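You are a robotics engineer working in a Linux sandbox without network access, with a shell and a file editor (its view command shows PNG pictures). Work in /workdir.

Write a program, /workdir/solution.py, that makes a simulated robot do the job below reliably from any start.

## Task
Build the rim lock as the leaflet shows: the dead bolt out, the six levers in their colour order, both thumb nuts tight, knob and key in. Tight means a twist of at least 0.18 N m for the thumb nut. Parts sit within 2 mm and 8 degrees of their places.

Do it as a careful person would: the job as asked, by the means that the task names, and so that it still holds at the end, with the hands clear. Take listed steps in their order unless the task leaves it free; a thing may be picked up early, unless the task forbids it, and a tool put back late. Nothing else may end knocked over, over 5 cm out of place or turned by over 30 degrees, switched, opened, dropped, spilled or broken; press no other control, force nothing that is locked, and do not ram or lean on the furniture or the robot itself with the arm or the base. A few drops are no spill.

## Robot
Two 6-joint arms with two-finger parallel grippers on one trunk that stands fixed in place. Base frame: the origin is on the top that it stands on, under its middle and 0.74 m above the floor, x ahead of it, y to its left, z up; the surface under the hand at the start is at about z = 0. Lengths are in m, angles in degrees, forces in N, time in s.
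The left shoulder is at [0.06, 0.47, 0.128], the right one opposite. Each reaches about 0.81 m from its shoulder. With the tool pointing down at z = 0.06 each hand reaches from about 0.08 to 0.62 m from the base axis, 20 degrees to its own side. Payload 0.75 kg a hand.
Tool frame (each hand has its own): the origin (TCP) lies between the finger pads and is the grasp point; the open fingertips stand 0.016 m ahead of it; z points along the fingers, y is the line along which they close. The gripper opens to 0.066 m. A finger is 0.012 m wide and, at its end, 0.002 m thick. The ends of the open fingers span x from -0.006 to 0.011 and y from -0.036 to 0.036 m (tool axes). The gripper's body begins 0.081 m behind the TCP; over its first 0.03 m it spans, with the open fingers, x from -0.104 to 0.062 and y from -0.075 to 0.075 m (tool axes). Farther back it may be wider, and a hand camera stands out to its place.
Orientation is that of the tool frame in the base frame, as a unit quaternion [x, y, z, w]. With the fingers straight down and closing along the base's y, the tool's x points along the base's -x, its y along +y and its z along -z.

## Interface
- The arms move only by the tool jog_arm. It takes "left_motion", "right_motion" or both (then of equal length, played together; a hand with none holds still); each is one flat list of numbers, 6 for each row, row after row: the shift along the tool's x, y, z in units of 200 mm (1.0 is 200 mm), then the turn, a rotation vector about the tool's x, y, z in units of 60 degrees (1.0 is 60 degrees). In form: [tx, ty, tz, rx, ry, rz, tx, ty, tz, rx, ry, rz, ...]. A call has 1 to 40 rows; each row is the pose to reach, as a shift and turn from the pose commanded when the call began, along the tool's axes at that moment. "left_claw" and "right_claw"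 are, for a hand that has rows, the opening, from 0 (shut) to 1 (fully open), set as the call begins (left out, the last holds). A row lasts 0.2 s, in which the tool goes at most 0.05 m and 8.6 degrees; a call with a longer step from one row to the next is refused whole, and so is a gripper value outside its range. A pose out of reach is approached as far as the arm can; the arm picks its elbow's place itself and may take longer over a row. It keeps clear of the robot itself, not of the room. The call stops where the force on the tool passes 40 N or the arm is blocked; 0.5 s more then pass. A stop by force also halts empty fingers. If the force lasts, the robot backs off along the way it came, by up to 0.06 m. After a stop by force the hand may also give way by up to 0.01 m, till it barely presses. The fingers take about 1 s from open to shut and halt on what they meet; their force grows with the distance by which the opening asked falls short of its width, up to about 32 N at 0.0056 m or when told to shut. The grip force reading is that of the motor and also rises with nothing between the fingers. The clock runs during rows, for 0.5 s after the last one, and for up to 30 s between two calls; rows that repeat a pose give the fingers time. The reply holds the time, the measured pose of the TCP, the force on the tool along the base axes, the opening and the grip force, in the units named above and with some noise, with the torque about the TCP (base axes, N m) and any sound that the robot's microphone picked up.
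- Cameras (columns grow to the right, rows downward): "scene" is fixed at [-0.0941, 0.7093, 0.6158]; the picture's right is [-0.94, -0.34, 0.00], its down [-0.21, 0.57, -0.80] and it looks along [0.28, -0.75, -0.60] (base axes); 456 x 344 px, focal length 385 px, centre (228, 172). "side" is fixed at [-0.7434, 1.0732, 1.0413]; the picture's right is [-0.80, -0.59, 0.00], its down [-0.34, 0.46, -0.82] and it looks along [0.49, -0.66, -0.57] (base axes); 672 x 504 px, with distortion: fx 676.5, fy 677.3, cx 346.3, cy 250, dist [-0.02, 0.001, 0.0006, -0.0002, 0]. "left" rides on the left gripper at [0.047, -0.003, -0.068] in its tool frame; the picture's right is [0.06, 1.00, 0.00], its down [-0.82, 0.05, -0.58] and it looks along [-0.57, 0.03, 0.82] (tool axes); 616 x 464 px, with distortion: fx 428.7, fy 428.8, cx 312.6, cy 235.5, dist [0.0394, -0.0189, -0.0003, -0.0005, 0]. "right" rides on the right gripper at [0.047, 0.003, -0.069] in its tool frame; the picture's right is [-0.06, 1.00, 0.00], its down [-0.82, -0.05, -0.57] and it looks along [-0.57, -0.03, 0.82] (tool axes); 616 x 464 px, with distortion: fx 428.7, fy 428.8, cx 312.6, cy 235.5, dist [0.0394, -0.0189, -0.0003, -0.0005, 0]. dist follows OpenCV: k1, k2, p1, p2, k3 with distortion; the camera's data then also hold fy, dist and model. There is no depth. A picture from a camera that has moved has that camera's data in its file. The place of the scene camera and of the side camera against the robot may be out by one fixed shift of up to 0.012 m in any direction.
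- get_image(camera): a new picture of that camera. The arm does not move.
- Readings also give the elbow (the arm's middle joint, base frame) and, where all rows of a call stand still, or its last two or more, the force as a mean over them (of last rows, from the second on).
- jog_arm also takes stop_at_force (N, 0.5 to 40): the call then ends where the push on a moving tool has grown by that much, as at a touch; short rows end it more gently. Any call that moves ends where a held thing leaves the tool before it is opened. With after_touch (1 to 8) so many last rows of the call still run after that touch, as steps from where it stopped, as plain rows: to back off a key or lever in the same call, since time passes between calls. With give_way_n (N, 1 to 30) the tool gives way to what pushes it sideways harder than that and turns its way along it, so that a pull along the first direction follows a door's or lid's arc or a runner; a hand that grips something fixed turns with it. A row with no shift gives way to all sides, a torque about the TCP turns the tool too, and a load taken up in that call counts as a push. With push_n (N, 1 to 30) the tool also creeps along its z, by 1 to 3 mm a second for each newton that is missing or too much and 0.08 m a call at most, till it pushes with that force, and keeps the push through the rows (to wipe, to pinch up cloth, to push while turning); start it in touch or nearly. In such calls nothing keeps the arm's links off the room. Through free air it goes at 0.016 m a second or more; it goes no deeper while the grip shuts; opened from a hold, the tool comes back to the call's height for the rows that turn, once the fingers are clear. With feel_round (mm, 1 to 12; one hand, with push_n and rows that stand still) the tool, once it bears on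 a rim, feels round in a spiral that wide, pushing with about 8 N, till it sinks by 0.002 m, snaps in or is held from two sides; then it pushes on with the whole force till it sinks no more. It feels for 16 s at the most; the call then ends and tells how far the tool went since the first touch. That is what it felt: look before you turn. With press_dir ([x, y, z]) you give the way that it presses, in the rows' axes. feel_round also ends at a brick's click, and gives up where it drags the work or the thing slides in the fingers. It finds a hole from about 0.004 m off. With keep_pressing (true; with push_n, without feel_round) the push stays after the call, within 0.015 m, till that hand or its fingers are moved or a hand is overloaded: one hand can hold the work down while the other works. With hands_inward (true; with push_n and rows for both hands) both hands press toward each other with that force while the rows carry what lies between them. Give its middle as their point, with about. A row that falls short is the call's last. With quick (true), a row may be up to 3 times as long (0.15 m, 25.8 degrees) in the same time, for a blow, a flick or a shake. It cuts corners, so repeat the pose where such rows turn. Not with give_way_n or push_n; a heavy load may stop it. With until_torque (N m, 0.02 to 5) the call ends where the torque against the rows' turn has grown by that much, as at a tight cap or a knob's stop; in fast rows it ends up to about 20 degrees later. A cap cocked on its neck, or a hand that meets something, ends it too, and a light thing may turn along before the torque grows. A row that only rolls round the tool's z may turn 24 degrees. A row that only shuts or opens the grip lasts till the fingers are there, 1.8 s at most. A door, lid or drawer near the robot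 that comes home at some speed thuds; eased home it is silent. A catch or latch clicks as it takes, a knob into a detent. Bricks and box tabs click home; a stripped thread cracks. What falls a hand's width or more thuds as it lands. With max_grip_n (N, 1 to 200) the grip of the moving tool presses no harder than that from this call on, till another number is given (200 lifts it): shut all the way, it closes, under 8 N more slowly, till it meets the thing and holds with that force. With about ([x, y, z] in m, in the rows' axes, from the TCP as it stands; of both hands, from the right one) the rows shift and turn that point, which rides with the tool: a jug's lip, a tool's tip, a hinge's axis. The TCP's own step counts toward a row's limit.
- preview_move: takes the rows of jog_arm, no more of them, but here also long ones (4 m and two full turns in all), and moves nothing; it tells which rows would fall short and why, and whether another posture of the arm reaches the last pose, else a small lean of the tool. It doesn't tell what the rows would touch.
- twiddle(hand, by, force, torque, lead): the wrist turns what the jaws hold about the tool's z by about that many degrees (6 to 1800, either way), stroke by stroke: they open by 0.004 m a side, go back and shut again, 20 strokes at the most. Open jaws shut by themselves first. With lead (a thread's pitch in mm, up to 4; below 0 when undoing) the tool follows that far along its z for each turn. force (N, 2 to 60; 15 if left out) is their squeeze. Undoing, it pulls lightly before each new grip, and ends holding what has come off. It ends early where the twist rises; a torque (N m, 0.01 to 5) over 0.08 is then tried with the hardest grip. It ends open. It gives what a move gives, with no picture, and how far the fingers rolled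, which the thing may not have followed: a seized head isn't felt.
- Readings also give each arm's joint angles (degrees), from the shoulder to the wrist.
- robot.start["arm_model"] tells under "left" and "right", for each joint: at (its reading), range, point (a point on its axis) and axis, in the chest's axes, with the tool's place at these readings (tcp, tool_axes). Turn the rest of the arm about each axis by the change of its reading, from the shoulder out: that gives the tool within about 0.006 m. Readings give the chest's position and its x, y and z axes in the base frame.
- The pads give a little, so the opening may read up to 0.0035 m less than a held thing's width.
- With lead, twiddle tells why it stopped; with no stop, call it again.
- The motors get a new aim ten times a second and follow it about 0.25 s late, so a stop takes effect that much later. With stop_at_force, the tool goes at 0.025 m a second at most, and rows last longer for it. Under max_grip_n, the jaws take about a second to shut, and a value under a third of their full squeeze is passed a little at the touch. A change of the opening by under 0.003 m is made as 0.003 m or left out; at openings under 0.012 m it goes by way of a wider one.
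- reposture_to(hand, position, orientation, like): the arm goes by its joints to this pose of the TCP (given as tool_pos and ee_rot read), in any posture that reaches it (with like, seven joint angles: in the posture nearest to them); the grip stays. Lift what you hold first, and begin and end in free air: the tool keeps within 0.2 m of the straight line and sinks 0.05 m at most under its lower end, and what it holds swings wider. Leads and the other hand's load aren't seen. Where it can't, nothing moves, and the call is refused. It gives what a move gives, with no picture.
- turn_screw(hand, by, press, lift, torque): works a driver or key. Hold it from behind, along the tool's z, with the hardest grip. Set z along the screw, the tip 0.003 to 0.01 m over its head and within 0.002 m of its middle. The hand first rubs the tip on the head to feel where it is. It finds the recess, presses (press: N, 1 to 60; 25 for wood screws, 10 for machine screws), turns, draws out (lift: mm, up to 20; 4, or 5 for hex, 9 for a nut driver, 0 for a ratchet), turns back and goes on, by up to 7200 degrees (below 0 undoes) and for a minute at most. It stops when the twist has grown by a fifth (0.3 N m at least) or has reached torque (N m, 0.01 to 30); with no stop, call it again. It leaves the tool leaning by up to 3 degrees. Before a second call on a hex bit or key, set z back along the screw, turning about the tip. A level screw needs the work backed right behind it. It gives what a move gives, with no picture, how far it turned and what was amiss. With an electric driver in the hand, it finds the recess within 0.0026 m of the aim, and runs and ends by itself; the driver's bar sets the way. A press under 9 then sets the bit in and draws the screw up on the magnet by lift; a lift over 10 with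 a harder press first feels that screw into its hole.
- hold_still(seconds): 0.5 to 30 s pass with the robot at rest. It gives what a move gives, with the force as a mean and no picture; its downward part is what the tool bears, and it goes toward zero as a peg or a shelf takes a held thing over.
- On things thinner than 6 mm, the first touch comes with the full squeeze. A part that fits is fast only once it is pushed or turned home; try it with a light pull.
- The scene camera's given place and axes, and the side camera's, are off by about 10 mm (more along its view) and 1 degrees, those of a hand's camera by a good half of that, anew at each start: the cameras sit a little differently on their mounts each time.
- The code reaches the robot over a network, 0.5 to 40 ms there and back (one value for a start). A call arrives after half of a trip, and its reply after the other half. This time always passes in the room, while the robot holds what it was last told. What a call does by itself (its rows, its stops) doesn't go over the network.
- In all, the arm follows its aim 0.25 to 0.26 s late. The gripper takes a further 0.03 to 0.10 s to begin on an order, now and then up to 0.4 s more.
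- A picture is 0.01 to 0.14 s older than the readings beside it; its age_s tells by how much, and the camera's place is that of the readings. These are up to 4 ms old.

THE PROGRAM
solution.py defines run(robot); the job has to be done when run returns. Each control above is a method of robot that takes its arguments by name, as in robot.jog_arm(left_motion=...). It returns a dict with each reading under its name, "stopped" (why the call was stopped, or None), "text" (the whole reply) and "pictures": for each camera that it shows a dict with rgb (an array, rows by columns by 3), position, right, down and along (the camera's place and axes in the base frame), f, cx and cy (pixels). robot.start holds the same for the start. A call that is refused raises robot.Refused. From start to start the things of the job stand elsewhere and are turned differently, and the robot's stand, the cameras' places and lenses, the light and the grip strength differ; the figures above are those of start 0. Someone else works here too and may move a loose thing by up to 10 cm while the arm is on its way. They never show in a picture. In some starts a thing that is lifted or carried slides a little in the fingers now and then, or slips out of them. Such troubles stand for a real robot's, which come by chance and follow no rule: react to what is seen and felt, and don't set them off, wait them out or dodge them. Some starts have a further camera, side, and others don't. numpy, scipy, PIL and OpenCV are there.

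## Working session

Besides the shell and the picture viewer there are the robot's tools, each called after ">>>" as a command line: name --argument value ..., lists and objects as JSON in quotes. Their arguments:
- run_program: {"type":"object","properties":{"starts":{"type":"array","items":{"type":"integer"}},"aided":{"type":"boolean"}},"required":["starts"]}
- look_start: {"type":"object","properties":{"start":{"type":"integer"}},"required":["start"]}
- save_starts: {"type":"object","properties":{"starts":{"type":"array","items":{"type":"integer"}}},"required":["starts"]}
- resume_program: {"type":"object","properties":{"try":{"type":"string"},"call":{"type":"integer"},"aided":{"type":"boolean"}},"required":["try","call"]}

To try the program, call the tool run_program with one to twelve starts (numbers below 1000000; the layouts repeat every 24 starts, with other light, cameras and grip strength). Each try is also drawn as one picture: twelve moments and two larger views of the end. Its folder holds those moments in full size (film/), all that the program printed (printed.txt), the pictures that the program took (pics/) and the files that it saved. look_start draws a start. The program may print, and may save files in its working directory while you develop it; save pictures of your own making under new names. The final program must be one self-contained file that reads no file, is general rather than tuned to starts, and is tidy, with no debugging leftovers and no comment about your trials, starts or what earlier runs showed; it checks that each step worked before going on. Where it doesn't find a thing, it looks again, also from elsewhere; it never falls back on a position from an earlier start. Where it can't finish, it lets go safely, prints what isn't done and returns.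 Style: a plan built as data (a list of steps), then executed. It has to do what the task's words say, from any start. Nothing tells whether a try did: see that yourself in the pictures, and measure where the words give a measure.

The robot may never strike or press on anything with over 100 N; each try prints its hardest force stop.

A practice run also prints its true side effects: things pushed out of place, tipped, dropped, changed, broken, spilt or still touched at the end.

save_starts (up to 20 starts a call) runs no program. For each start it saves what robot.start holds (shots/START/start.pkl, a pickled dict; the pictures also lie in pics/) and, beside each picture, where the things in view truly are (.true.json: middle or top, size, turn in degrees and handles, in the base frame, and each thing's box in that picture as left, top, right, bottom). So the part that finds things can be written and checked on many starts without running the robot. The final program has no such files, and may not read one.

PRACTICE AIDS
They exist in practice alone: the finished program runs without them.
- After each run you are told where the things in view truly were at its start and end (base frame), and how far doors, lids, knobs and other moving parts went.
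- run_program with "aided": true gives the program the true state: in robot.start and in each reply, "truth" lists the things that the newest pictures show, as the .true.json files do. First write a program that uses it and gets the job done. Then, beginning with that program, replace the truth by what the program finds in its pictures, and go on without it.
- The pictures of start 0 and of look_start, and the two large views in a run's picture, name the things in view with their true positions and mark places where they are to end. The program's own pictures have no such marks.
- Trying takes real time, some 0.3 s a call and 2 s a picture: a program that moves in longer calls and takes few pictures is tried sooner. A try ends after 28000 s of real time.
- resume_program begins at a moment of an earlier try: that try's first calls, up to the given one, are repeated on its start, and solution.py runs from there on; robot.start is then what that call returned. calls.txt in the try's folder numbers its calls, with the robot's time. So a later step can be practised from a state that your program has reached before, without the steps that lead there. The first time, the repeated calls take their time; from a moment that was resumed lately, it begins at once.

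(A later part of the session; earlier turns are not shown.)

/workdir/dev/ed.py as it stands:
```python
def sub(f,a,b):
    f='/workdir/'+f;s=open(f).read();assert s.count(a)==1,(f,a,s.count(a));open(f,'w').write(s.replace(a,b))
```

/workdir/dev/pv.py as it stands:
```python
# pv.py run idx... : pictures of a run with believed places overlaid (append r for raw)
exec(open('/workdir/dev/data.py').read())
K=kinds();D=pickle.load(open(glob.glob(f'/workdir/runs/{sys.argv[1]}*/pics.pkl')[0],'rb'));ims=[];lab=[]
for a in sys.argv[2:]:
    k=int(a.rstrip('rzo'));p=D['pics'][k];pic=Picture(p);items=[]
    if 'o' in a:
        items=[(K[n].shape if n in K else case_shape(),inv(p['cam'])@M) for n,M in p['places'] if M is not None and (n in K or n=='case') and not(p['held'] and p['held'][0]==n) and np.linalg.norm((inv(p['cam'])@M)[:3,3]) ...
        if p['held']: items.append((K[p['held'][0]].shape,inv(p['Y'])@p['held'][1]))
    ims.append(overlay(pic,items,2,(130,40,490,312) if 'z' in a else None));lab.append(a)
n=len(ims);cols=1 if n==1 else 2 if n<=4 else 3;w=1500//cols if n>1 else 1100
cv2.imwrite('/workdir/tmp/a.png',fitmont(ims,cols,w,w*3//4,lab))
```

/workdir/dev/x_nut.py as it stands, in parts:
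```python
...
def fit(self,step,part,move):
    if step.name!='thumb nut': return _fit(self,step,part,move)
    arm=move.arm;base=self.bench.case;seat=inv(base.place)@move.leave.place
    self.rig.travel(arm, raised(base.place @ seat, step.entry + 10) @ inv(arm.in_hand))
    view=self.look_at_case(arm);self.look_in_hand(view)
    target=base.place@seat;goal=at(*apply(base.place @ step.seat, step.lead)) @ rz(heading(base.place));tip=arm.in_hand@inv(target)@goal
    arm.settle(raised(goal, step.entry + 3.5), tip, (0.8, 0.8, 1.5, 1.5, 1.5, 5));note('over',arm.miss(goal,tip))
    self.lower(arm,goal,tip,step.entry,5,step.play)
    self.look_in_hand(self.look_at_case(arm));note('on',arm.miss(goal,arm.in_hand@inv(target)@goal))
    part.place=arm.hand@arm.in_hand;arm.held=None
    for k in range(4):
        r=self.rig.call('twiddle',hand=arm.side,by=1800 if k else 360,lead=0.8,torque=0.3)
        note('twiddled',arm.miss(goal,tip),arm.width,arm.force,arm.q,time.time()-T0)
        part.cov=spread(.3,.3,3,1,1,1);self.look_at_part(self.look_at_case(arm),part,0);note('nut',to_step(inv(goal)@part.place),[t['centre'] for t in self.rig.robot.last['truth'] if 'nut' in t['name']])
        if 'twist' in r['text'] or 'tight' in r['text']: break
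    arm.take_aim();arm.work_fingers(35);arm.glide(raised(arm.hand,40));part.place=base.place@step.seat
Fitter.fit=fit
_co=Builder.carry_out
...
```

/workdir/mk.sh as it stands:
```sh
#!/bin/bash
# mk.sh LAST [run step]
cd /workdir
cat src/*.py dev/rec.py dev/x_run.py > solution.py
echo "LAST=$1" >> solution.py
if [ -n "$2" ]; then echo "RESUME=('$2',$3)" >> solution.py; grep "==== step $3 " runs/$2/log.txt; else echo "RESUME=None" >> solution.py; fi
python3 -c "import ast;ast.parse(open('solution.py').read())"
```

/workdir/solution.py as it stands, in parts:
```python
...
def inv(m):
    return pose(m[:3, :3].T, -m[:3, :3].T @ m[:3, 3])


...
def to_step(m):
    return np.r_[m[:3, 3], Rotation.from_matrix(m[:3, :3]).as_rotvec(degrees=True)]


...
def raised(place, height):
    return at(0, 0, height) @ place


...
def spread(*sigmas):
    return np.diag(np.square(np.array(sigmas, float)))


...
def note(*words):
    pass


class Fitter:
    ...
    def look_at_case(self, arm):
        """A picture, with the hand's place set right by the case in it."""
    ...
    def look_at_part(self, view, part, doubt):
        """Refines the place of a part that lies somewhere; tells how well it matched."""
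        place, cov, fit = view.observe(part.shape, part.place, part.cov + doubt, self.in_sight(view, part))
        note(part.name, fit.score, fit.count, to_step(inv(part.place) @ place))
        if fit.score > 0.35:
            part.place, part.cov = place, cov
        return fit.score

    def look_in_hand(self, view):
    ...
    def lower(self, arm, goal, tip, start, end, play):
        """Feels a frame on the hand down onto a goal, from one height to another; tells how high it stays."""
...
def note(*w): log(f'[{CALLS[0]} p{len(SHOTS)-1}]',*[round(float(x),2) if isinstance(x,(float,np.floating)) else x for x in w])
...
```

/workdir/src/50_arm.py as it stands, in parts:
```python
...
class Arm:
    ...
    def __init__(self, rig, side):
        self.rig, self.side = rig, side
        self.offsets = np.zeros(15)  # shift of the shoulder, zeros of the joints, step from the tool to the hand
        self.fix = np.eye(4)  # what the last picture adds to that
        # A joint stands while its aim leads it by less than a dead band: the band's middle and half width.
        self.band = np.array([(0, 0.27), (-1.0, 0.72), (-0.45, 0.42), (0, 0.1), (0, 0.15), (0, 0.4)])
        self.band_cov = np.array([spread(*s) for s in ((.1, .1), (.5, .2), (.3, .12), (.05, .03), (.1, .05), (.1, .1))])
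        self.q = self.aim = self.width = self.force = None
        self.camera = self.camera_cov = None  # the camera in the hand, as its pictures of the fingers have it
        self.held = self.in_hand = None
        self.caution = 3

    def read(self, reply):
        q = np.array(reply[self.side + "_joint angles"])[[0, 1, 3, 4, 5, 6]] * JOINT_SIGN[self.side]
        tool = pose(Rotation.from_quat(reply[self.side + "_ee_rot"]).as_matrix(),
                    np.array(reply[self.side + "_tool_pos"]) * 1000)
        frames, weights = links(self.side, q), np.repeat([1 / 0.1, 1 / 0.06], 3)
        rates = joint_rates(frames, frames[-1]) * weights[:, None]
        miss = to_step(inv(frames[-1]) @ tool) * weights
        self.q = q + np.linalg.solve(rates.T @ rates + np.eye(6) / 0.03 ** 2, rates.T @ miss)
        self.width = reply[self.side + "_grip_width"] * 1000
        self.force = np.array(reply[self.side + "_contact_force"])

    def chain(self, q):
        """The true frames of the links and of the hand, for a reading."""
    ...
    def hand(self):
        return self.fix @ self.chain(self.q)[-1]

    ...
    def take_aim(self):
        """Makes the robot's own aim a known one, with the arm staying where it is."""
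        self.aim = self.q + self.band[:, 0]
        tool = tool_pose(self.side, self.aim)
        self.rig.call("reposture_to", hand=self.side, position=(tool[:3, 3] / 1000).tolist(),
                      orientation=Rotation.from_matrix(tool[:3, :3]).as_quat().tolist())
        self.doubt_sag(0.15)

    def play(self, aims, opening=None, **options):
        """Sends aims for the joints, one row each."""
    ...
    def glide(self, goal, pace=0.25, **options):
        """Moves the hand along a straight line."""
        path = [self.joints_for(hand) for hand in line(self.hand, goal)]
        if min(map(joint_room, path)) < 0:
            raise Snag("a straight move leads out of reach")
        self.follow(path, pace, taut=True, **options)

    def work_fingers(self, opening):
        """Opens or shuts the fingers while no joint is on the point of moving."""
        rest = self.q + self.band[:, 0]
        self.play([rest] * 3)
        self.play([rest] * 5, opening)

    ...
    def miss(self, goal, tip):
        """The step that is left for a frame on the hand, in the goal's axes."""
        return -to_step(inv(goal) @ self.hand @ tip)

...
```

```bash
cd /workdir && sed -n '/==== step 12/,$p' runs/019_start0/log.txt | cut -c1-520
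```

```text
==== step 12 cover call 103 cpu 31 real 142
[103 p32] move left 0.17 42 34 0 [ 11.6  28.   21.9   0.  180.    0. ]
[108 p33] cover 0.76 409 [-0.19 -0.05 -1.22  0.54  0.06 -0.04]
[111 p33] before grip [ 0.27  0.01 -0.66  0.18  0.16 -0.19]
[113 p33] after grip [-0.19  0.67 -0.92 -0.01  0.14 -0.15] 27.5
[114 p33] lifted 27.5 [-0.7 -0.3 -4.9]
[116 p34] case 0.82 13 [ 0.02 -0.81 -0.2  -0.05 -0.06  0.22]
[116 p34] in hand 0.64 304 [ 0.87  0.06  0.01 -0.17 -0.   -0.19]
[118 p34] over [  0.     0.69 -14.74  -0.46   0.06   0.04]
[119 p34]   lower 0 [  0.75   0.3  -10.31  -0.62   0.22  -0.13] [ 1.8 -4.8  6. ]
[120 p34]   lower 0 [ 0.66  0.36 -9.19 -0.57  0.44 -0.22] [ 1.4 -3.8  6.7]
[121 p34]   lower 0 [ 0.28  0.13 -7.98 -0.69  0.8  -0.22] [ 2.  -2.7  8.5]
[122 p34]   lower 0 [ 0.29  0.06 -5.12 -0.81  1.2  -0.22] [ 1.3 -1.9  8.5]
[123 p34]   lower 0 [ 0.1  -0.01 -4.89 -0.68  1.15 -0.29] [-2.2  8.3  9.2]
[125 p34]   lower 1 [ 1.8  -1.   -0.65 -0.74  1.27  0.08] [ 0.3  2.1 -1.9]
[129 p35] case 0.66 112 [ 0.07  1.37  0.28 -0.3   0.07 -0.47]
[129 p35] cover 0.72 406 [-2.   -0.21 -0.22  0.9   0.02  0.37]
==== step 13 thumb nut call 129 cpu 32 real 178
[132 p36] thumb nut 0.82 170 [-0.08  0.28 -0.48  0.16 -0.2  -0.12]
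[135 p37] thumb nut 0.88 178 [-0.54 -0.1   0.73 -0.02  0.51 -0.04]
[135 p37] move right 0.08 38.9 30.9 0 [  0.    0.   21.4 180.    0.    0. ]
[139 p38] thumb nut 0.8 174 [-0.29 -0.08  0.01 -0.44  0.71  0.15]
[142 p38] before grip [ 0.02  0.71 -0.14  0.29  0.31 -0.14]
[144 p38] after grip [ 0.2   0.58 -0.08  0.32  0.35 -0.14] 24.1
[145 p38] lifted 24.1 [ 0.5  0.4 -3.1]
[147 p39] case 0.42 518 [ 0.   -0.15  0.11  0.07  0.   -0.06]
[147 p39] in hand 0.69 124 [-0.3   0.12  0.44 -0.14  0.88 -0.26]
[149 p39] over [ -0.21  -0.05 -12.4    0.86   0.81  -0.24]
[150 p39]   lower 0 [ 0.47  0.07 -8.67  0.8   0.19 -0.15] [0.9 4.8 1.1]
[151 p39]   lower 0 [-0.09  0.3  -5.28  0.7  -0.06 -0.38] [0.5 2.4 2.2]
[152 p40] case 0.55 458 [-0.24 -0.03 -0.21  0.17 -0.12  0.1 ]
[152 p40] in hand 0.74 124 [ 0.17  0.07 -0.53  0.89  2.01 -0.02]
[152 p40] on [-0.76  0.39 -5.89  0.54  1.99 -0.31]
   call 153 twiddle None fingers rolled: 360.0 | strokes: 4
[153 p40] twiddled [-1.02  0.84 -5.52  1.09  0.76 -1.74] 66.1 [-0.7 -4.4 -0.4] [77.31 19.01 96.81 -0.99 65.79 -3.2 ] 266.79
[154 p41] case 0.49 636 [ 0.13  0.1   0.64 -0.1   0.3  -0.06]
[154 p41] thumb nut 0.74 174 [-0.64 -0.33 -0.18 -0.26 -0.71 -0.04]
[154 p41] nut [  0.07  -0.54   5.68  -0.63  -2.72 -14.73] [[0.15, -0.056, 0.046], [0.194, -0.426, 0.007]]
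   call 155 twiddle None fingers rolled: 870.0 | strokes: 6
[155 p41] twiddled [  2.73  -1.57  -1.01   2.72   0.77 146.09] 58.7 [0.3 2.4 0.2] [ 77.18  19.51  96.87  -1.11  64.37 144.61] 363.8
[156 p42] case 0.59 96 [ 0.15 -0.23 -0.78 -0.21 -0.2   0.23]
[156 p42] thumb nut 0.55 174 [-1.25  1.14 -3.44 -0.62 -0.51 -0.07]
[156 p42] nut [ -0.69   0.82   2.18  -1.31  -3.15 -14.81] [[0.151, -0.056, 0.044], [0.194, -0.426, 0.007]]
   call 157 twiddle None fingers rolled: 730.0 | strokes: 5
[157 p42] twiddled [  2.57  -0.99   5.5    3.72   0.47 163.74] 66.1 [-0.2  2.2  0.1] [ 77.16  19.78  97.96  -0.91  62.64 161.92] 489.75
[158 p43] case 0.61 63 [ 0.01  0.06  0.13  0.01  0.12 -0.13]
[158 p43] thumb nut 0.55 178 [-0.43 -0.64 -1.76  1.98  2.22  0.06]
[158 p43] nut [ -1.18   0.26   0.41   0.94  -1.19 -14.72] [[0.15, -0.056, 0.042], [0.194, -0.426, 0.007]]
   call 159 twiddle None fingers rolled: 171.0 | strokes: 3
[159 p43] twiddled [  3.57  -0.62   4.5    2.51   2.66 176.61] 65.9 [-0.3 -0.4  0.8] [ 76.68  20.58  96.47   0.29  64.48 173.91] 584.85
[160 p44] case 0.59 43 [ 0.39  0.41 -0.33 -0.33  0.09 -0.12]
[160 p44] thumb nut 0.65 174 [-0.39  0.48  0.04 -0.32  2.08  0.08]
[160 p44] nut [ -1.44   0.83   0.45   0.89   0.92 -14.62] [[0.151, -0.056, 0.042], [0.194, -0.426, 0.007]]
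==== step 14 thumb nut call 164 cpu 34 real 597
[166 p45] thumb nut 0.81 178 [ 0.77  1.84  4.14  4.54 -1.08 -0.01]
[169 p46] thumb nut 0.76 170 [-0.07  0.25 -0.08 -0.36  0.05 -0.19]
[169 p46] move right 1.18 38.9 30.9 0 [ -2.79   0.    21.11 179.01  -0.    18.82]
[172 p47] thumb nut 0.85 136 [ 0.22 -0.23 -1.11 -0.15  0.15 -0.04]
[175 p47] before grip [ 1.05  0.08  0.27 -0.2  -0.16  0.16]
[177 p47] after grip [ 1.26  0.26  0.42 -0.17 -0.04  0.06] 24.7
[178 p47] lifted 24.7 [ 0.4 -1.1 -2.1]
[181 p48] case 0.72 215 [ 0.1  -0.24  0.08 -0.17 -0.11  0.  ]
[181 p48] in hand 0.83 131 [-0.48 -0.14  0.07  0.54 -0.97  0.86]
[189 p48] over [ -1.67   0.6  -10.77  -1.27   1.15   0.03]
[190 p48]   lower 0 [-0.41 -0.56 -5.89 -1.33  0.43 -0.01] [ 0.7  2.2 -0.2]
[191 p48]   lower 0 [-0.33 -0.1  -5.07 -1.34  0.45  0.28] [1.6 2.2 0.3]
[192 p49] case 0.76 199 [-0.34 -0.18  0.27 -0.13 -0.34 -0.08]
[192 p49] in hand 0.81 130 [-0.01  0.    0.01  0.22  0.01  0.3 ]
[192 p49] on [-0.81 -0.19 -4.99 -1.38  0.38  0.45]
   call 193 twiddle None fingers rolled: 185.0 | strokes: 3
[193 p49] twiddled [ 2.34 12.64 -1.42  4.31 14.23 66.86] 65.3 [-2.2  0.   5.4] [ 76.    36.57  69.18  11.58  75.71 151.4 ] 720.69
[194 p50] case 0.6 286 [ 0.07  0.32 -0.08  0.19  0.4   0.05]
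[194 p50] thumb nut 0.67 174 [-0.53 -0.53 -1.61  0.46 -1.25 -0.1 ]
[194 p50] nut [   0.45    0.88    3.39    0.5    -0.3  -105.55] [[0.15, -0.057, 0.042], [0.151, 0.038, 0.046]]
   call 195 twiddle None fingers rolled: 274.0 | strokes: 7
[195 p50] twiddled [-0.31  4.08  1.36  4.   15.01 68.28] 39.6 [-0.1  0.1  1. ] [ 75.09  36.73  69.37  11.28  75.67 151.91] 862.62
[196 p51] case 0.54 297 [ 0.12  0.02 -0.12  0.17  0.03  0.05]
[196 p51] thumb nut 0.67 174 [ 0.3  -0.48 -0.04 -0.25  0.73 -0.32]
[196 p51] nut [  -0.09    0.72    3.35    0.99    0.44 -105.86] [[0.15, -0.057, 0.042], [0.151, 0.038, 0.046]]
   call 197 twiddle None fingers rolled: 180.0 | strokes: 3
[197 p51] twiddled [11.23  8.65  2.85  4.58 14.5  67.36] 65.5 [-2.7  0.3  2.4] [ 75.78  38.53  66.54  11.58  76.02 151.7 ] 995.33
[198 p52] case 0.52 297 [-0.12 -0.14  0.24  0.21 -0.18  0.01]
[198 p52] thumb nut 0.75 178 [-0.06  0.09  0.4  -1.26 -0.91  0.06]
[198 p52] nut [   0.01    0.75    3.74   -0.72    0.97 -105.8 ] [[0.15, -0.057, 0.042], [0.15, 0.038, 0.045]]
   call 199 twiddle the grip shut on nothing fingers rolled: 61.0 | strokes: 2 | stopped: the grip shut on nothing
[199 p52] twiddled [-10.44 -19.44   2.03   2.66   9.32  43.63] 0.0 [-0.5 -1.9  1.1] [ 72.37  35.88  71.    11.2   75.22 123.73] 1107.14
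[200 p53] case 0.45 247 [ 0.17  0.1  -0.15  0.02 -0.04  0.07]
[200 p53] thumb nut 0.81 161 [ 1.52 -0.19 -1.02  2.01 -0.24 -0.16]
[200 p53] nut [  -0.61   -0.66    2.72    0.46   -1.05 -105.95] [[0.15, -0.056, 0.042], [0.15, 0.039, 0.046]]
==== step 15 key call 204 cpu 36 real 1114
[204 p53] move right 0.36 18.1 10.1 0 [   0.      3.6    59.4   127.28 -127.28   -0.  ]
[207 p54] key 0.63 245 [ 0.5  -0.06  0.32  0.17 -0.08 -0.12]
[211 p54] before grip [-0.12 -0.17 -0.16 -0.35 -0.34 -0.1 ]
[213 p54] after grip [-0.25  0.12 -0.23 -0.45 -0.38 -0.1 ] 3.6
[214 p54] lifted 3.6 [ 0.6 -0.3 -2.7]
[216 p55] case 0.56 405 [-0.29  0.1   0.2  -0.06 -0.04  0.03]
[216 p55] cover 0.79 126 [ 0.26  0.21  0.04 -0.07 -0.02 -0.31]
[216 p55] in hand 0.73 141 [ 0.44  0.02 -0.41  0.12  0.15  0.3 ]
[218 p55] over [  0.4   -0.52 -19.69  -0.4    0.28   0.11]
[219 p55]   lower 0 [  0.66  -0.17 -18.37  -0.27   0.3    0.15] [-0.5 -2.7  1.6]
[220 p55]   lower 0 [  0.68  -0.05 -18.37  -0.22   0.29  -0.06] [-0.5 -1.4  4. ]
[222 p55]   lower 1 [  1.44   0.19 -18.43  -0.28   0.37  -0.04] [0.2 0.6 8. ]
[224 p55]   lower 2 [ -0.16   0.2  -18.3   -0.5    0.16   0.06] [0.7 1.6 1.2]
[226 p55]   lower 3 [  0.83   0.35 -18.36  -0.63   0.04   0.14] [-0.5 -4.4  4.9]
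[228 p56] case 0.56 375 [ 0.14 -0.08 -0.24 -0.13  0.02  0.03]
[228 p56] cover 0.79 114 [-0.03 -0.04  0.05 -0.04 -0.03 -0.05]
[228 p56] in hand 0.67 139 [-0.09 -0.09  0.22  0.51  0.08  0.18]
[231 p56] over [ -0.5   -0.19 -20.06  -0.36   0.89  -0.1 ]
[232 p56]   lower 0 [ -1.07   0.03 -17.95  -0.29   0.87  -0.07] [1.5 3.9 6.2]
[233 p56]   lower 0 [ -0.64  -0.01 -18.02  -0.38   0.47  -0.07] [-0.2  1.9  7.8]
[235 p56]   lower 1 [  0.13  -0.1  -18.15  -0.29   0.3   -0.08] [-0.9 -0.6  9.5]
[237 p56]   lower 2 [  0.07  -0.06 -18.04  -0.27   0.32   0.03] [ 0.4 -3.6  4.9]
[239 p56]   lower 3 [ -0.    -0.06 -17.94  -0.26   0.33   0.45] [ 1.2 -0.2  7.7]
[241 p57] case 0.54 375 [-0.06  0.15 -0.28 -0.06 -0.02 -0.05]
[241 p57] cover 0.8 127 [ 0.02 -0.07  0.04 -0.07  0.   -0.03]
[241 p57] in hand 0.7 152 [-0.2   0.03 -0.01 -0.09 -0.12 -0.35]
[243 p57] over [ -0.2    0.1  -19.92  -0.05   0.21   0.14]
[244 p57]   lower 0 [  0.77  -0.11 -18.05  -0.16   0.02   0.1 ] [-1.2 -0.2  4.7]
[245 p57]   lower 0 [  0.77  -0.11 -18.05  -0.16   0.02   0.1 ] [-0.5  0.2  4.8]
[247 p57]   lower 1 [  0.45  -0.09 -18.07  -0.16   0.12   0.17] [ 0.  -1.9  5.1]
[249 p57]   lower 2 [  0.56   0.07 -17.98  -0.24   0.13  -0.31] [ 0.1 -1.2  5.9]
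[251 p57]   lower 3 [  0.91   0.17 -17.93  -0.15   0.11   0.56] [0.2 1.3 7.4]
[253 p58] case 0.58 394 [-0.09 -0.24  0.13 -0.03  0.05  0.03]
[253 p58] cover 0.78 123 [-0.05 -0.01  0.03 -0.07 -0.03  0.01]
[253 p58] in hand 0.64 150 [ 0.05  0.02 -0.13 -0.17 -0.3  -0.03]
[255 p58] over [  0.69   0.4  -19.28  -0.1   -0.15   0.13]
[256 p58]   lower 0 [  0.42  -0.27 -17.85  -0.29  -0.19   0.08] [0.2 0.8 4.1]
[257 p58]   lower 0 [  0.5   -0.27 -17.85  -0.3   -0.2    0.08] [-0.7 -0.4  4.1]
[259 p58]   lower 1 [  0.77  -0.29 -17.84  -0.28  -0.15   0.  ] [-0.4 -1.3  3.4]
[261 p58]   lower 2 [  0.43  -0.24 -17.71  -0.25   0.01   0.18] [ 0.3 -0.9  6. ]
[263 p58]   lower 3 [  0.22   0.73 -13.7   -0.17   0.3   -0.2 ] [-0.3  1.3  0.2]
[264 p58]   lower 0 [  0.15   0.44 -12.3   -0.17   0.41   0.02] [0.  0.5 1.4]
[265 p58]   lower 0 [-0.53  0.82 -5.46 -0.42  0.14 -0.09] [-0.6  3.8  0.3]
[266 p58]   lower 0 [-0.71  0.81 -1.45 -0.46  0.36 -0.14] [ 0.4 -2.4  3.7]
[267 p58]   lower 0 [-0.24  0.86 -1.45 -0.47  0.29 -0.05] [-1.3 -1.7  4.3]
[269 p58]   lower 1 [ 0.44  0.8  -1.46 -0.59  0.32 -0.29] [-0.5 -3.3  6.2]
[271 p58]   lower 2 [ 0.2   0.8  -1.46 -0.66  0.54  0.52] [-0.2 -3.1  4.6]
[273 p58]   lower 3 [ 0.04  0.76 -1.36 -0.89  0.8  -0.41] [-1.1 -6.6  4.8]
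[277 p59] case 0.64 409 [ 0.14  0.1   0.13  0.08 -0.14 -0.05]
[277 p59] key 0.56 123 [ 1.19 -0.57  0.03  0.38 -0.97  0.33]
==== step 16 knob call 277 cpu 37 real 1407
[279 p60] knob 0.74 386 [-0.46 -0.54 -0.45  0.07  0.05  0.21]
[282 p61] knob 0.69 399 [ 0.57  0.75 -0.31  0.32 -0.    0.18]
[282 p61] move right 0.03 53.8 45.8 0 [  3.12  -1.8   70.4   46.59 173.87   0.  ]
[286 p62] knob 0.77 334 [-0.32 -0.86 -0.17 -0.34  0.01  0.09]
[289 p62] before grip [-0.03  0.38 -0.35  0.01  0.29 -0.07]
[291 p62] after grip [ 0.12  0.47 -0.26  0.01  0.32 -0.07] 38.0
[292 p62] lifted 38.0 [ 0.1 -0.1 -3.8]
[294 p63] case 0.42 90 [-0.02 -0.27 -0.21  0.05 -0.02 -0.14]
[294 p63] follower 0.0 0 [0. 0. 0. 0. 0. 0.]
[294 p63] in hand 0.75 270 [-0.48  0.08  0.3  -0.41  0.05 -1.31]
[295 p63] over [ -0.4    0.52 -38.35   0.46   0.67  -0.55]
[296 p63]   lower 0 [ -0.83   0.72 -32.66   0.42   0.57   0.23] [1.4 5.7 2.6]
[297 p63]   lower 0 [ -1.23   0.86 -27.63   0.31   0.45   0.08] [0.6 5.3 0.5]
[298 p63]   lower 0 [ -1.06   0.82 -20.18   0.17   0.12  -0.03] [1.8 6.9 2.6]
[299 p63]   lower 0 [  1.44  -0.05 -17.88  -0.04  -0.29  -0.07] [-0.7  0.4  3.4]
[300 p63]   lower 0 [  0.65  -0.38 -13.36  -0.1    0.13  -0.08] [ 0.5  0.8 -0.1]
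[301 p63]   lower 0 [  1.21  -0.49 -10.03  -0.21   0.15  -0.09] [-0.3  1.   2.6]
[302 p63]   lower 0 [ 0.68  0.57 -2.26 -0.29 -0.1  -0.19] [1.4 6.8 1. ]
[303 p63]   lower 0 [ 0.74  0.38 -1.14 -0.32 -0.19 -0.17] [-0.3  1.   0.8]
[304 p63]   lower 0 [ 1.06 -0.47 -0.92 -0.62 -0.24  0.16] [0.1 2.7 3.8]
[306 p63]   lower 1 [ 1.17 -0.09 -0.91 -0.56 -0.25 -0.21] [0.  0.6 5. ]
[308 p63]   lower 2 [ 1.32  0.2  -0.92 -0.56 -0.26  0.64] [-0.1 -1.8  5.4]
[310 p63]   lower 3 [ 1.73  0.2  -1.11 -0.74 -0.23 -0.13] [0.1 1.7 7. ]
[314 p64] case 0.62 160 [-0.12 -0.38 -0.13  0.33  0.09 -0.18]
[314 p64] knob 0.78 328 [-0.77 -0.07  1.15 -0.16 -0.73  1.63]
==== step 17 call 314
cpu 39.064309242 real 1519.3520727157593
```

```bash
cd /workdir && for c in 153 155 157 159 193; do awk -v c=$c '$0 ~ "^"c" twiddle" {f=1;print;next} /^[0-9]+ [a-z_]+ /{f=0} f' runs/019_start0/texts.txt | grep -v '^left_\|^chest\|_rot\|elbow\|_pos'; done; python3 dev/pv.py 019 35o 40o 41o 55o 59o 63o
```

```text
153 twiddle time_s: 328.1
right_contact_force: [-0.7, -4.4, -0.4]
right_mean force: [-0.83, -3.54, -0.51]
right_wrist_torque: [0.04, -0.03, 0.09]
right_grip_width: 0.0661
right_gripper_force: 0.1
right_joint angles: [77.3, 19.0, 0.0, 96.8, -1.0, 65.8, -3.2]
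fingers rolled: 360.0
strokes: 4
155 twiddle time_s: 391.1
right_contact_force: [0.3, 2.4, 0.2]
right_mean force: [0.12, 1.92, -0.13]
right_wrist_torque: [-0.06, 0.06, -0.02]
right_grip_width: 0.0587
right_gripper_force: 0.1
right_joint angles: [77.2, 19.5, 0.0, 96.9, -1.1, 64.4, 144.6]
fingers rolled: 870.0
strokes: 6
157 twiddle time_s: 476.8
right_contact_force: [-0.2, 2.2, 0.1]
right_mean force: [0.2, 2.33, 0.11]
right_wrist_torque: [0.11, 0.03, 0.06]
right_grip_width: 0.0661
right_gripper_force: 0.0
right_joint angles: [77.2, 19.8, 0.0, 97.9, -0.9, 62.6, 161.9]
fingers rolled: 730.0
strokes: 5
159 twiddle time_s: 541.5
right_contact_force: [-0.3, -0.4, 0.8]
right_mean force: [-0.13, -0.27, 1.14]
right_wrist_torque: [0.04, -0.11, 0.15]
right_grip_width: 0.0659
right_gripper_force: 0.0
right_joint angles: [76.7, 20.6, 0.0, 96.5, 0.3, 64.5, 173.9]
fingers rolled: 171.0
strokes: 3
193 twiddle time_s: 651.0
right_contact_force: [-2.2, 0.0, 5.4]
right_mean force: [-2.15, 0.39, 6.17]
right_wrist_torque: [-0.08, -0.04, 0.01]
right_grip_width: 0.0653
right_gripper_force: 0.0
right_joint angles: [76.0, 36.6, 0.0, 69.2, 11.6, 75.7, 151.4]
fingers rolled: 185.0
strokes: 3
```

View /workdir/tmp/a.png

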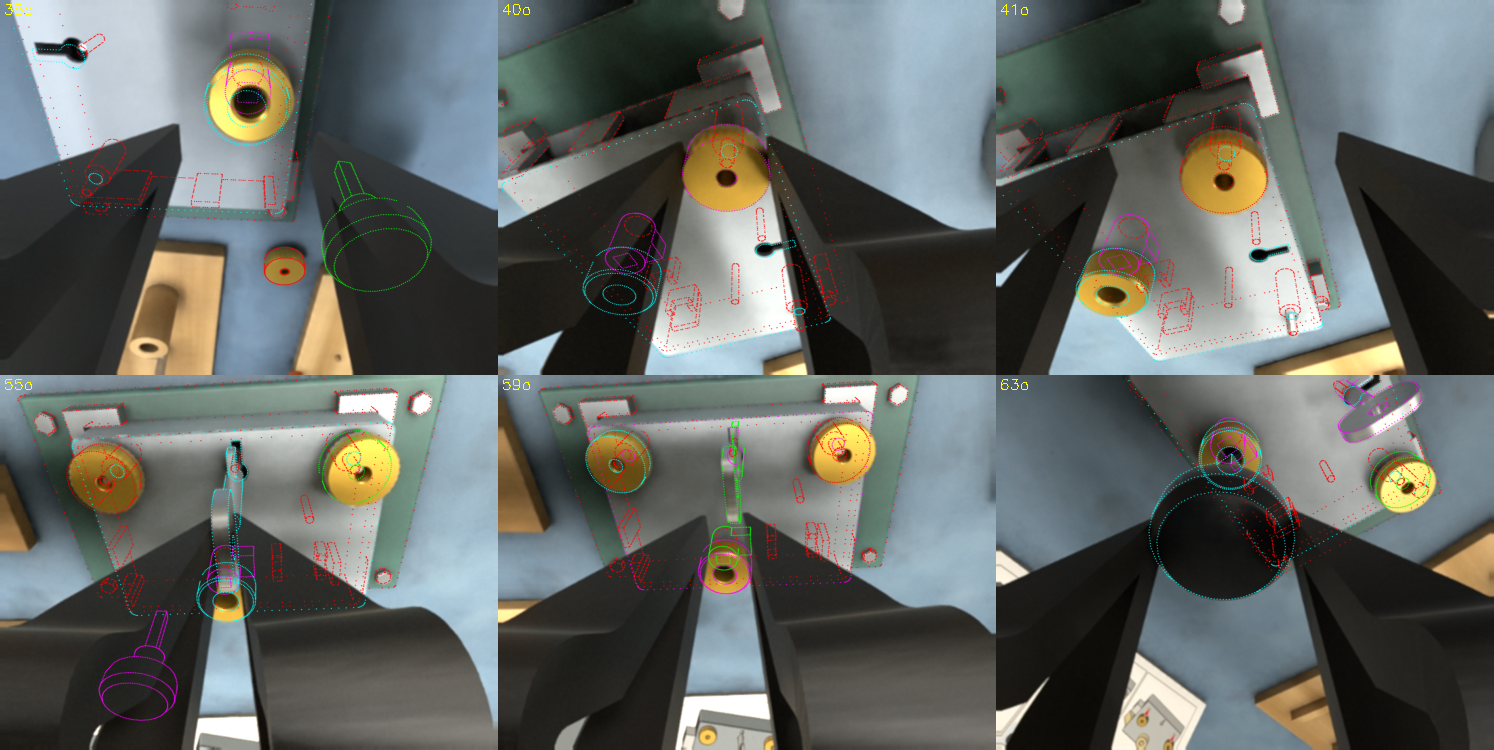

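```bash
cd /workdir && awk -v c=159 '$0 ~ "^"c" twiddle" {f=1;print;next} /^[0-9]+ [a-z_]+ /{f=0} f' runs/019_start0/texts.txt; sed -n '150,165p;190,200p' runs/019_start0/calls.txt | tr '\n' ';'; cat runs/019_start0/printed.txt | head; ls runs/019_start0/film
```

```text
159 twiddle time_s: 541.5
left_tool_pos: [0.2016, 0.3331, 0.233]
left_ee_rot: [0.047, 0.999, -0.014, 0.023]
left_contact_force: [0.1, 0.6, -1.2]
left_mean force: [-0.1, 0.21, -0.62]
left_wrist_torque: [-0.06, -0.01, -0.04]
left_grip_width: 0.0335
left_gripper_force: 0.1
left_joint angles: [44.5, -32.9, 0.0, 119.1, -0.5, 90.8, 39.1]
left_elbow: [-0.02, 0.5488, 0.4119]
right_tool_pos: [0.1566, -0.0581, 0.0519]
right_ee_rot: [0.751, 0.66, -0.012, 0.006]
right_contact_force: [-0.3, -0.4, 0.8]
right_mean force: [-0.13, -0.27, 1.14]
right_wrist_torque: [0.04, -0.11, 0.15]
right_grip_width: 0.0659
right_gripper_force: 0.0
right_joint angles: [76.7, 20.6, 0.0, 96.5, 0.3, 64.5, 173.9]
right_elbow: [0.0971, -0.3131, 0.388]
chest position: [-0.0001, -0.0, 0.128]
chest axes: [[1.0, 0.0, 0.0], [0.0, 1.0, 0.0], [0.0, 0.0, 1.0]]
fingers rolled: 171.0
strokes: 3
150 285.4 s jog_arm;151 286.4 s jog_arm;152 286.4 s get_image;153 328.1 s twiddle;154 328.1 s get_image;155 391.1 s twiddle;156 391.1 s get_image;157 476.8 s twiddle;158 476.9 s get_image;159 541.5 s twiddle;160 541.6 s get_image;161 542.5 s reposture_to;162 543.6 s jog_arm;163 545.8 s jog_arm;164 548.1 s jog_arm;165 551.9 s jog_arm;190 586.0 s jog_arm;191 587.0 s jog_arm;192 587.0 s get_image;193 651.0 s twiddle;194 651.0 s get_image;195 715.5 s twiddle;196 715.5 s get_image;197 783.4 s twiddle;198 783.5 s get_image;199 853.5 s twiddle;200 853.5 s get_image;00_0s.png
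01_27s.png
02_54s.png
03_79s.png
04_115s.png
05_160s.png
06_190s.png
07_241s.png
08_328s.png
09_570s.png
10_853s.png
11_1047s.png
```

```bash
cd /workdir && python3 - <<'EOF'
exec(open('dev/ed.py').read())
sub('src/50_arm.py','''        self.force = np.array(reply[self.side + "_contact_force"])
''','''        self.force = np.array(reply[self.side + "_contact_force"])
        self.twist = -tool[:3, 2] @ reply[self.side + "_wrist_torque"]
''')
sub('src/50_arm.py','self.q = self.aim = self.width = self.force = None','self.q = self.aim = self.width = self.force = self.twist = None')
s=open('dev/x_nut.py').read()
a=s.index("    self.lower(arm,goal,tip,step.entry,5");b=s.index("Fitter.fit=fit")
s=s[:a]+'''    self.lower(arm,goal,tip,step.entry,2,step.play)
    self.look_in_hand(self.look_at_case(arm));note('on',arm.miss(goal,arm.in_hand@inv(target)@goal))
    part.place=arm.hand@arm.in_hand;arm.held=None
    def roll(to,rate,**o):
        n=int(np.ceil(abs(to-arm.aim[5])/rate));end=arm.aim.copy();end[5]=to
        try: arm.play(list(np.linspace(arm.aim,end,n+1)[1:])+[end],**o)
        except Snag as e: note('snag',e);return False
        note('   roll',to,'lead',arm.aim[5]-arm.q[5],'twist',arm.twist,'w',arm.width,arm.miss(goal,tip)[:3],arm.force);return True
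    for k in range(8):
        arm.play([arm.aim]*4,33);roll(-165,23)
        part.cov=spread(.3,.3,3,1,1,1);self.look_at_part(self.look_at_case(arm),part,0);note('nut',to_step(inv(goal)@part.place)[:3],[(t['centre'],t['yaw_deg'] if 'yaw_deg' in t else t) for t in self.rig.robot.last['truth'] if 'nut' in t['name']][0],time.time()-T0)
        arm.play([arm.aim]*6,0,max_grip_n=12)
        if not all(roll(a,20,**({'until_torque':.12} if UNTIL else {})) for a in(-55,55,165)): break
    arm.play([arm.aim]*4,33);roll(-60,23);arm.play([arm.aim]*6,0,max_grip_n=200)
    for k in range(14): roll(arm.aim[5]+(1 if k<8 else 3),1)
    arm.take_aim();arm.work_fingers(35);arm.glide(raised(arm.hand,40));part.place=base.place@step.seat
'''+s[b:]+'UNTIL=True\n'
open('dev/x_nut.py','w').write(s)
EOF
./mk.sh 14 019_start0 13; cat dev/x_nut.py >> solution.py
```

```text
==== step 13 thumb nut call 129 cpu 32 real 178
```

>>> resume_program --try "019_start0" --call 129 --aided true

```text
start 0: the program ran to its end; ended at 438 s after 103 calls; force stops 1, the hardest at 53 N; side effects: none; picture: runs/020_start0/film.png
truly, at the start (base frame, m): dead bolt middle [0.041, -0.192, 0.031], turned -94.0 degrees; red-marked lever middle [0.099, 0.195, 0.021], turned -79.0 degrees; white-marked lever middle [0.024, 0.28, 0.021], turned -79.0 degrees; blue-marked lever middle [0.156, 0.206, 0.021], turned -79.0 degrees; black-marked lever middle [0.081, 0.291, 0.021], turned -79.0 degrees; green-marked lever middle [0.042, 0.184, 0.021], turned -79.0 degrees; purple-marked lever middle [0.137, 0.302, 0.021], turned -79.0 degrees; key bush middle [0.262, -0.268, 0.017], turned 88.0 degrees; latch bolt middle [0.097, -0.197, 0.029], turned -94.0 degrees; knob follower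 middle [0.132, -0.358, 0.012], turned 155.0 degrees; latch spring middle [0.035, -0.298, 0.016], turned 176.0 degrees; rim lock cover middle [0.276, 0.269, 0.03], turned -86.0 degrees; door knob middle [0.263, -0.068, 0.034], turned -87.0 degrees; pipe key middle [0.157, -0.23, 0.042], turned -94.0 degrees; thumb nut middle [0.239, -0.138, 0.007], turned 15.0 degrees; thumb nut middle [0.194, -0.426, 0.007], turned -40.0 degrees
truly, at the end (base frame, m): dead bolt middle [0.041, -0.192, 0.031], turned -94.0 degrees; red-marked lever middle [0.099, 0.195, 0.021], turned -79.0 degrees; white-marked lever middle [0.024, 0.28, 0.021], turned -79.0 degrees; blue-marked lever middle [0.156, 0.206, 0.021], turned -79.0 degrees; black-marked lever middle [0.081, 0.291, 0.021], turned -79.0 degrees; green-marked lever middle [0.042, 0.184, 0.021], turned -79.0 degrees; purple-marked lever middle [0.137, 0.302, 0.021], turned -79.0 degrees; key bush middle [0.262, -0.268, 0.017], turned 88.0 degrees; latch bolt middle [0.097, -0.197, 0.029], turned -94.0 degrees; knob follower middle [0.213, -0.013, 0.021], turned -91.0 degrees; latch spring middle [0.035, -0.298, 0.016], turned 176.0 degrees; rim lock cover middle [0.184, -0.008, 0.041], turned -89.0 degrees; door knob middle [0.263, -0.068, 0.034], turned -87.0 degrees; pipe key middle [0.157, -0.23, 0.042], turned -94.0 degrees; thumb nut middle [0.151, -0.056, 0.042], turned 50.0 degrees; thumb nut middle [0.194, -0.426, 0.007], turned -40.0 degrees
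```

```bash
cd /workdir && cat runs/020_start0/log.txt | cut -c1-250
```

```text
==== step 13 thumb nut call 129 cpu 1 real 163
   call 130 jog_arm None 
[132 p0] thumb nut 0.8 170 [-0.25  0.41 -0.59  0.04 -0.02 -0.07]
[135 p1] thumb nut 0.89 178 [-0.58  0.05  0.78  0.14  0.36 -0.09]
[135 p1] move right 0.08 38.9 30.9 0 [  0.    0.   21.4 180.    0.    0. ]
[139 p2] thumb nut 0.81 174 [-0.06 -0.36 -0.03 -0.47  0.77  0.08]
[142 p2] before grip [-0.19  0.34 -0.08  0.23  0.41 -0.08]
[144 p2] after grip [-0.37  0.43 -0.06  0.21  0.33 -0.13] 24.1
[145 p2] lifted 24.1 [-0.7  0.  -2.9]
[147 p3] case 0.43 515 [-0.43 -0.48 -0.24  0.13 -0.2   0.38]
[147 p3] in hand 0.69 125 [-0.21  0.11  0.68  0.08  0.74  0.01]
[148 p3] over [  0.36   0.04 -13.38   0.58   0.55   0.45]
[149 p3]   lower 0 [ -0.27   0.57 -10.29   0.59   0.52   0.05] [-0.6  3.4  0.2]
[150 p3]   lower 0 [ 0.06 -0.18 -6.89  0.29  0.07 -0.04] [ 0.5  2.3 -0.2]
[151 p3]   lower 0 [-0.26 -0.16 -5.21  0.32  0.25 -0.04] [-0.6 -5.4  8.1]
[152 p3]   lower 0 [-0.3  -0.19 -5.19  0.25 -0.07 -0.03] [ 0.5 -0.6 10.5]
[154 p3]   lower 1 [ 0.23 -0.13 -5.05  0.38  0.05  0.63] [-1.  -4.2  7.8]
[156 p3]   lower 2 [ 0.81 -0.26 -5.2   0.46  0.13  0.29] [-0.6 -3.7  8.9]
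[158 p3]   lower 3 [-0.93  0.09 -4.82  0.35  0.02  0.04] [-0.5 -3.6  6.6]
[159 p4] case 0.4 476 [-0.08  0.01  0.11  0.05  0.02 -0.05]
[159 p4] in hand 0.76 131 [-0.71 -0.1  -0.98  0.41  1.78  0.15]
[159 p4] on [-0.68 -0.24 -5.62  0.47  1.87  0.12]
[161 p4]    roll -165 lead -0.03 twist -0.03 w 32.6 [-0.7   0.66 -2.65] [0.5 0.9 0.8]
[162 p5] case 0.39 98 [ 0.02 -0.66  0.35  0.01 -0.02  0.48]
[162 p5] thumb nut 0.63 170 [-0.79  0.1  -1.36  0.29 -0.61  0.06]
[162 p5] nut [-0.01  0.52  4.23] ([0.15, -0.057, 0.047], {'name': 'thumb nut', 'centre': [0.15, -0.057, 0.047], 'size': [0.026, 0.026, 0.013], 'yaw': 51.0, 'tilt': 0, 'foot_top_z': [0.04, 0.053]}) 251.4
[164 p5]    roll -55 lead 0.19 twist -0.03 w 25.0 [ 1.1   0.08 -2.28] [-0.5  1.   0.5]
[165 p5]    roll 55 lead 0.4 twist 0.07 w 25.0 [ 0.39 -1.76 -2.14] [1.3 1.3 0.7]
[166 p5]    roll 165 lead 0.08 twist -0.0 w 25.0 [-1.13 -0.66 -1.92] [0.9 0.8 0.1]
[168 p5]    roll -165 lead -0.22 twist -0.05 w 32.9 [-2.3   0.73 -0.69] [-1.  -2.  -0.1]
[169 p6] case 0.4 99 [ 0.28 -0.15  0.09 -0.    0.17  0.12]
[169 p6] thumb nut 0.64 170 [-0.23  0.22 -0.32  0.46  0.15 -0.38]
[169 p6] nut [-0.16  0.8   3.9 ] ([0.15, -0.057, 0.046], {'name': 'thumb nut', 'centre': [0.15, -0.057, 0.046], 'size': [0.026, 0.026, 0.013], 'yaw': 79.0, 'tilt': 0, 'foot_top_z': [0.04, 0.053]}) 289.28
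[171 p6]    roll -55 lead 0.59 twist 0.07 w 24.8 [ 1.83  0.42 -0.9 ] [ 1.3  4.2 -0.5]
[172 p6]    roll 55 lead 0.51 twist 0.12 w 24.8 [ 0.93 -1.5  -0.85] [1.7 3.  0.1]
[173 p6]    roll 165 lead 0.39 twist 0.09 w 24.8 [-1.56  0.01 -0.6 ] [1.1 2.3 1.2]
[175 p6]    roll -165 lead -0.4 twist -0.08 w 32.8 [-1.8   1.09  0.22] [ 0.9  1.3 -0.2]
[176 p7] case 0.38 98 [ 1.08 -0.14  0.37  0.2   0.48 -0.24]
[176 p7] thumb nut 0.64 178 [-0.9  -0.53 -0.44  0.81  2.35  0.23]
[176 p7] nut [-1.15  0.53  3.42] ([0.15, -0.057, 0.045], {'name': 'thumb nut', 'centre': [0.15, -0.057, 0.045], 'size': [0.026, 0.026, 0.013], 'yaw': 104.0, 'tilt': 0, 'foot_top_z': [0.039, 0.052]}) 325.8
[178 p7]    roll -55 lead 0.49 twist 0.09 w 24.8 [ 2.55  1.   -0.01] [ 0.4  4.6 -0.1]
[179 p7]    roll 55 lead 0.58 twist 0.07 w 24.8 [ 1.77 -1.91 -0.08] [ 1.4  1.1 -0.4]
[180 p7]    roll 165 lead 0.49 twist 0.08 w 24.8 [-0.4  -0.33 -0.07] [ 1.   0.8 -0.9]
[182 p7]    roll -165 lead -0.41 twist -0.05 w 32.8 [0.28 0.01 0.24] [ 0.5  0.3 -0.4]
[183 p8] case 0.42 78 [ 0.13  0.52  0.43  0.07  0.5  -0.09]
[183 p8] thumb nut 0.67 178 [-0.45 -0.02 -0.32  0.14  0.29  0.05]
[183 p8] nut [-1.59  0.64  3.1 ] ([0.15, -0.057, 0.045], {'name': 'thumb nut', 'centre': [0.15, -0.057, 0.045], 'size': [0.026, 0.026, 0.013], 'yaw': 134.0, 'tilt': 0, 'foot_top_z': [0.038, 0.051]}) 356.43
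[185 p8]    roll -55 lead 0.28 twist 0.06 w 24.7 [1.92 0.92 0.2 ] [1.  1.5 0.3]
[186 p8]    roll 55 lead 0.18 twist 0.07 w 24.7 [ 1.42 -0.83  0.15] [ 0.   1.2 -0.1]
[187 p8]    roll 165 lead 0.69 twist 0.06 w 24.7 [0.12 0.15 0.18] [0.5 0.6 1.3]
[189 p8]    roll -165 lead -0.19 twist -0.03 w 32.8 [-0.5   1.14  0.13] [-0.2  0.3 -0.5]
[190 p9] case 0.5 86 [-0.13  0.04  0.55  0.06  0.36 -0.17]
[190 p9] thumb nut 0.66 178 [-0.19  0.18 -0.28  0.35  0.1  -0.05]
[190 p9] nut [-1.72  0.87  2.83] ([0.15, -0.057, 0.044], {'name': 'thumb nut', 'centre': [0.15, -0.057, 0.044], 'size': [0.026, 0.026, 0.013], 'yaw': 164.0, 'tilt': 0, 'foot_top_z': [0.037, 0.05]}) 389.41
[192 p9]    roll -55 lead 0.51 twist 0.06 w 24.8 [2.52 1.26 0.35] [ 1.6  6.1 -0.5]
[193 p9]    roll 55 lead 0.28 twist 0.05 w 24.8 [ 1.62 -1.66  0.57] [0.7 3.  0.4]
[194 p9]    roll 165 lead 0.39 twist 0.09 w 24.8 [-0.93  0.11  0.62] [-0.1  2.  -0.7]
[196 p9]    roll -165 lead -0.29 twist -0.04 w 32.8 [-0.49  0.76  0.62] [ 0.7 -0.6 -1.7]
[197 p10] case 0.48 86 [ 0.17  0.03 -0.07 -0.05  0.07 -0.02]
[197 p10] thumb nut 0.68 178 [-0.06  0.07 -0.63 -0.06  0.23  0.29]
[197 p10] nut [-1.76  0.97  2.21] ([0.15, -0.057, 0.043], {'name': 'thumb nut', 'centre': [0.15, -0.057, 0.043], 'size': [0.026, 0.026, 0.013], 'yaw': -166.0, 'tilt': 0, 'foot_top_z': [0.037, 0.05]}) 422.43
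[199 p10]    roll -55 lead 0.38 twist 0.1 w 24.8 [2.48 1.29 0.61] [ 1.2  5.1 -0.6]
[200 p10]    roll 55 lead 0.69 twist 0.07 w 24.8 [ 1.62 -1.55  0.43] [0.2 1.4 0.4]
[201 p10]    roll 165 lead 0.18 twist 0.08 w 24.8 [-0.53  0.19  0.56] [-0.2  1.2  0.8]
[203 p10]    roll -165 lead -0.0 twist -0.06 w 32.8 [0.14 0.71 0.75] [0.5 1.8 0.6]
[204 p11] case 0.49 87 [-0.   -0.02  0.1  -0.08  0.03  0.07]
[204 p11] thumb nut 0.69 178 [-0.03 -0.23 -0.85 -0.1  -0.12  0.31]
[204 p11] nut [-1.85  0.79  1.35] ([0.15, -0.057, 0.042], {'name': 'thumb nut', 'centre': [0.15, -0.057, 0.042], 'size': [0.026, 0.026, 0.013], 'yaw': -136.0, 'tilt': 0, 'foot_top_z': [0.036, 0.049]}) 458.7
[206 p11]    roll -55 lead -0.02 twist 0.03 w 24.7 [2.06 0.86 1.27] [ 0.2  5.3 -1.9]
[207 p11]    roll 55 lead 0.49 twist 0.05 w 21.1 [-0.69  7.25  1.39] [-2.7  0.6  0.9]
   call 208 jog_arm stopped in row 3 (right hand): the held thing left the tool; the commanded pose is now the measured one stopped in row 3 (right hand): the held thing left the tool; the commanded pose is now the measured one
[209 p11] snag the arm was stopped: stopped in row 3 (right hand): the held thing left the tool; the commanded pose is now the measured one
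   call 211 jog_arm stopped in row 8 (right hand): the force on the tool passed its limit at 53 N (the readings are from after the stop); the commanded pose is now the measured one stops so far: 1, the hardest at 53 N | stopped in row 8 (right hand):
   call 212 reposture_to None stops so far: 1, the hardest at 53 N
[212 p11] snag the arm was stopped: stopped in row 8 (right hand): the force on the tool passed its limit at 53 N (the readings are from after the stop); the commanded pose is now the measured one
[214 p11]    roll -17.87 lead 0.4 twist 0.0 w 0.0 [-15.34  25.85  -1.06] [ 0.  -1.2 -0.4]
[215 p11]    roll -16.87 lead 0.41 twist 0.09 w 0.0 [-15.29  25.08  -1.08] [-0.2 -2.   0.9]
[216 p11]    roll -15.87 lead 0.52 twist 0.03 w 0.0 [-16.22  25.57  -1.14] [-0.1 -4.4 -0.4]
[217 p11]    roll -14.87 lead 0.52 twist 0.03 w 0.0 [-15.73  25.71  -0.98] [ 0.  -2.4 -1.4]
[218 p11]    roll -13.87 lead 0.23 twist 0.03 w 0.0 [-14.01  25.05  -0.99] [0.  1.  0.3]
[219 p11]    roll -12.87 lead 0.33 twist 0.05 w 0.0 [-13.98  25.28  -1.  ] [1.2 0.9 0.4]
[220 p11]    roll -11.87 lead 0.5 twist 0.07 w 0.0 [-13.98  25.34  -1.  ] [-0.2  0.8 -0.3]
[221 p11]    roll -10.87 lead 0.52 twist 0.06 w 0.0 [-13.9   25.75  -1.1 ] [-0.1 -0.5 -0.2]
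[222 p11]    roll -7.87 lead 0.13 twist 0.05 w 0.0 [-14.45  25.09  -0.91] [ 0.8 -0.1 -0.2]
[223 p11]    roll -4.87 lead 0.49 twist 0.08 w 0.0 [-14.41  25.53  -0.92] [ 0.5 -0.7  0.1]
[224 p11]    roll -1.87 lead 0.52 twist -0.0 w 0.0 [-14.1   25.24  -0.89] [-0.4 -0.8 -0.5]
[225 p11]    roll 1.13 lead 0.5 twist 0.03 w 0.0 [-13.85  26.02  -1.02] [ 0.5 -0.2 -0.4]
[226 p11]    roll 4.13 lead 0.32 twist 0.08 w 0.0 [-15.2   25.25  -1.01] [-0.9 -1.9 -0.6]
[227 p11]    roll 7.13 lead 0.21 twist 0.04 w 0.0 [-15.66  24.91  -1.01] [-0.4 -0.7  0.5]
==== step 14 call 231
cpu 3.820102891 real 509.66746258735657
```

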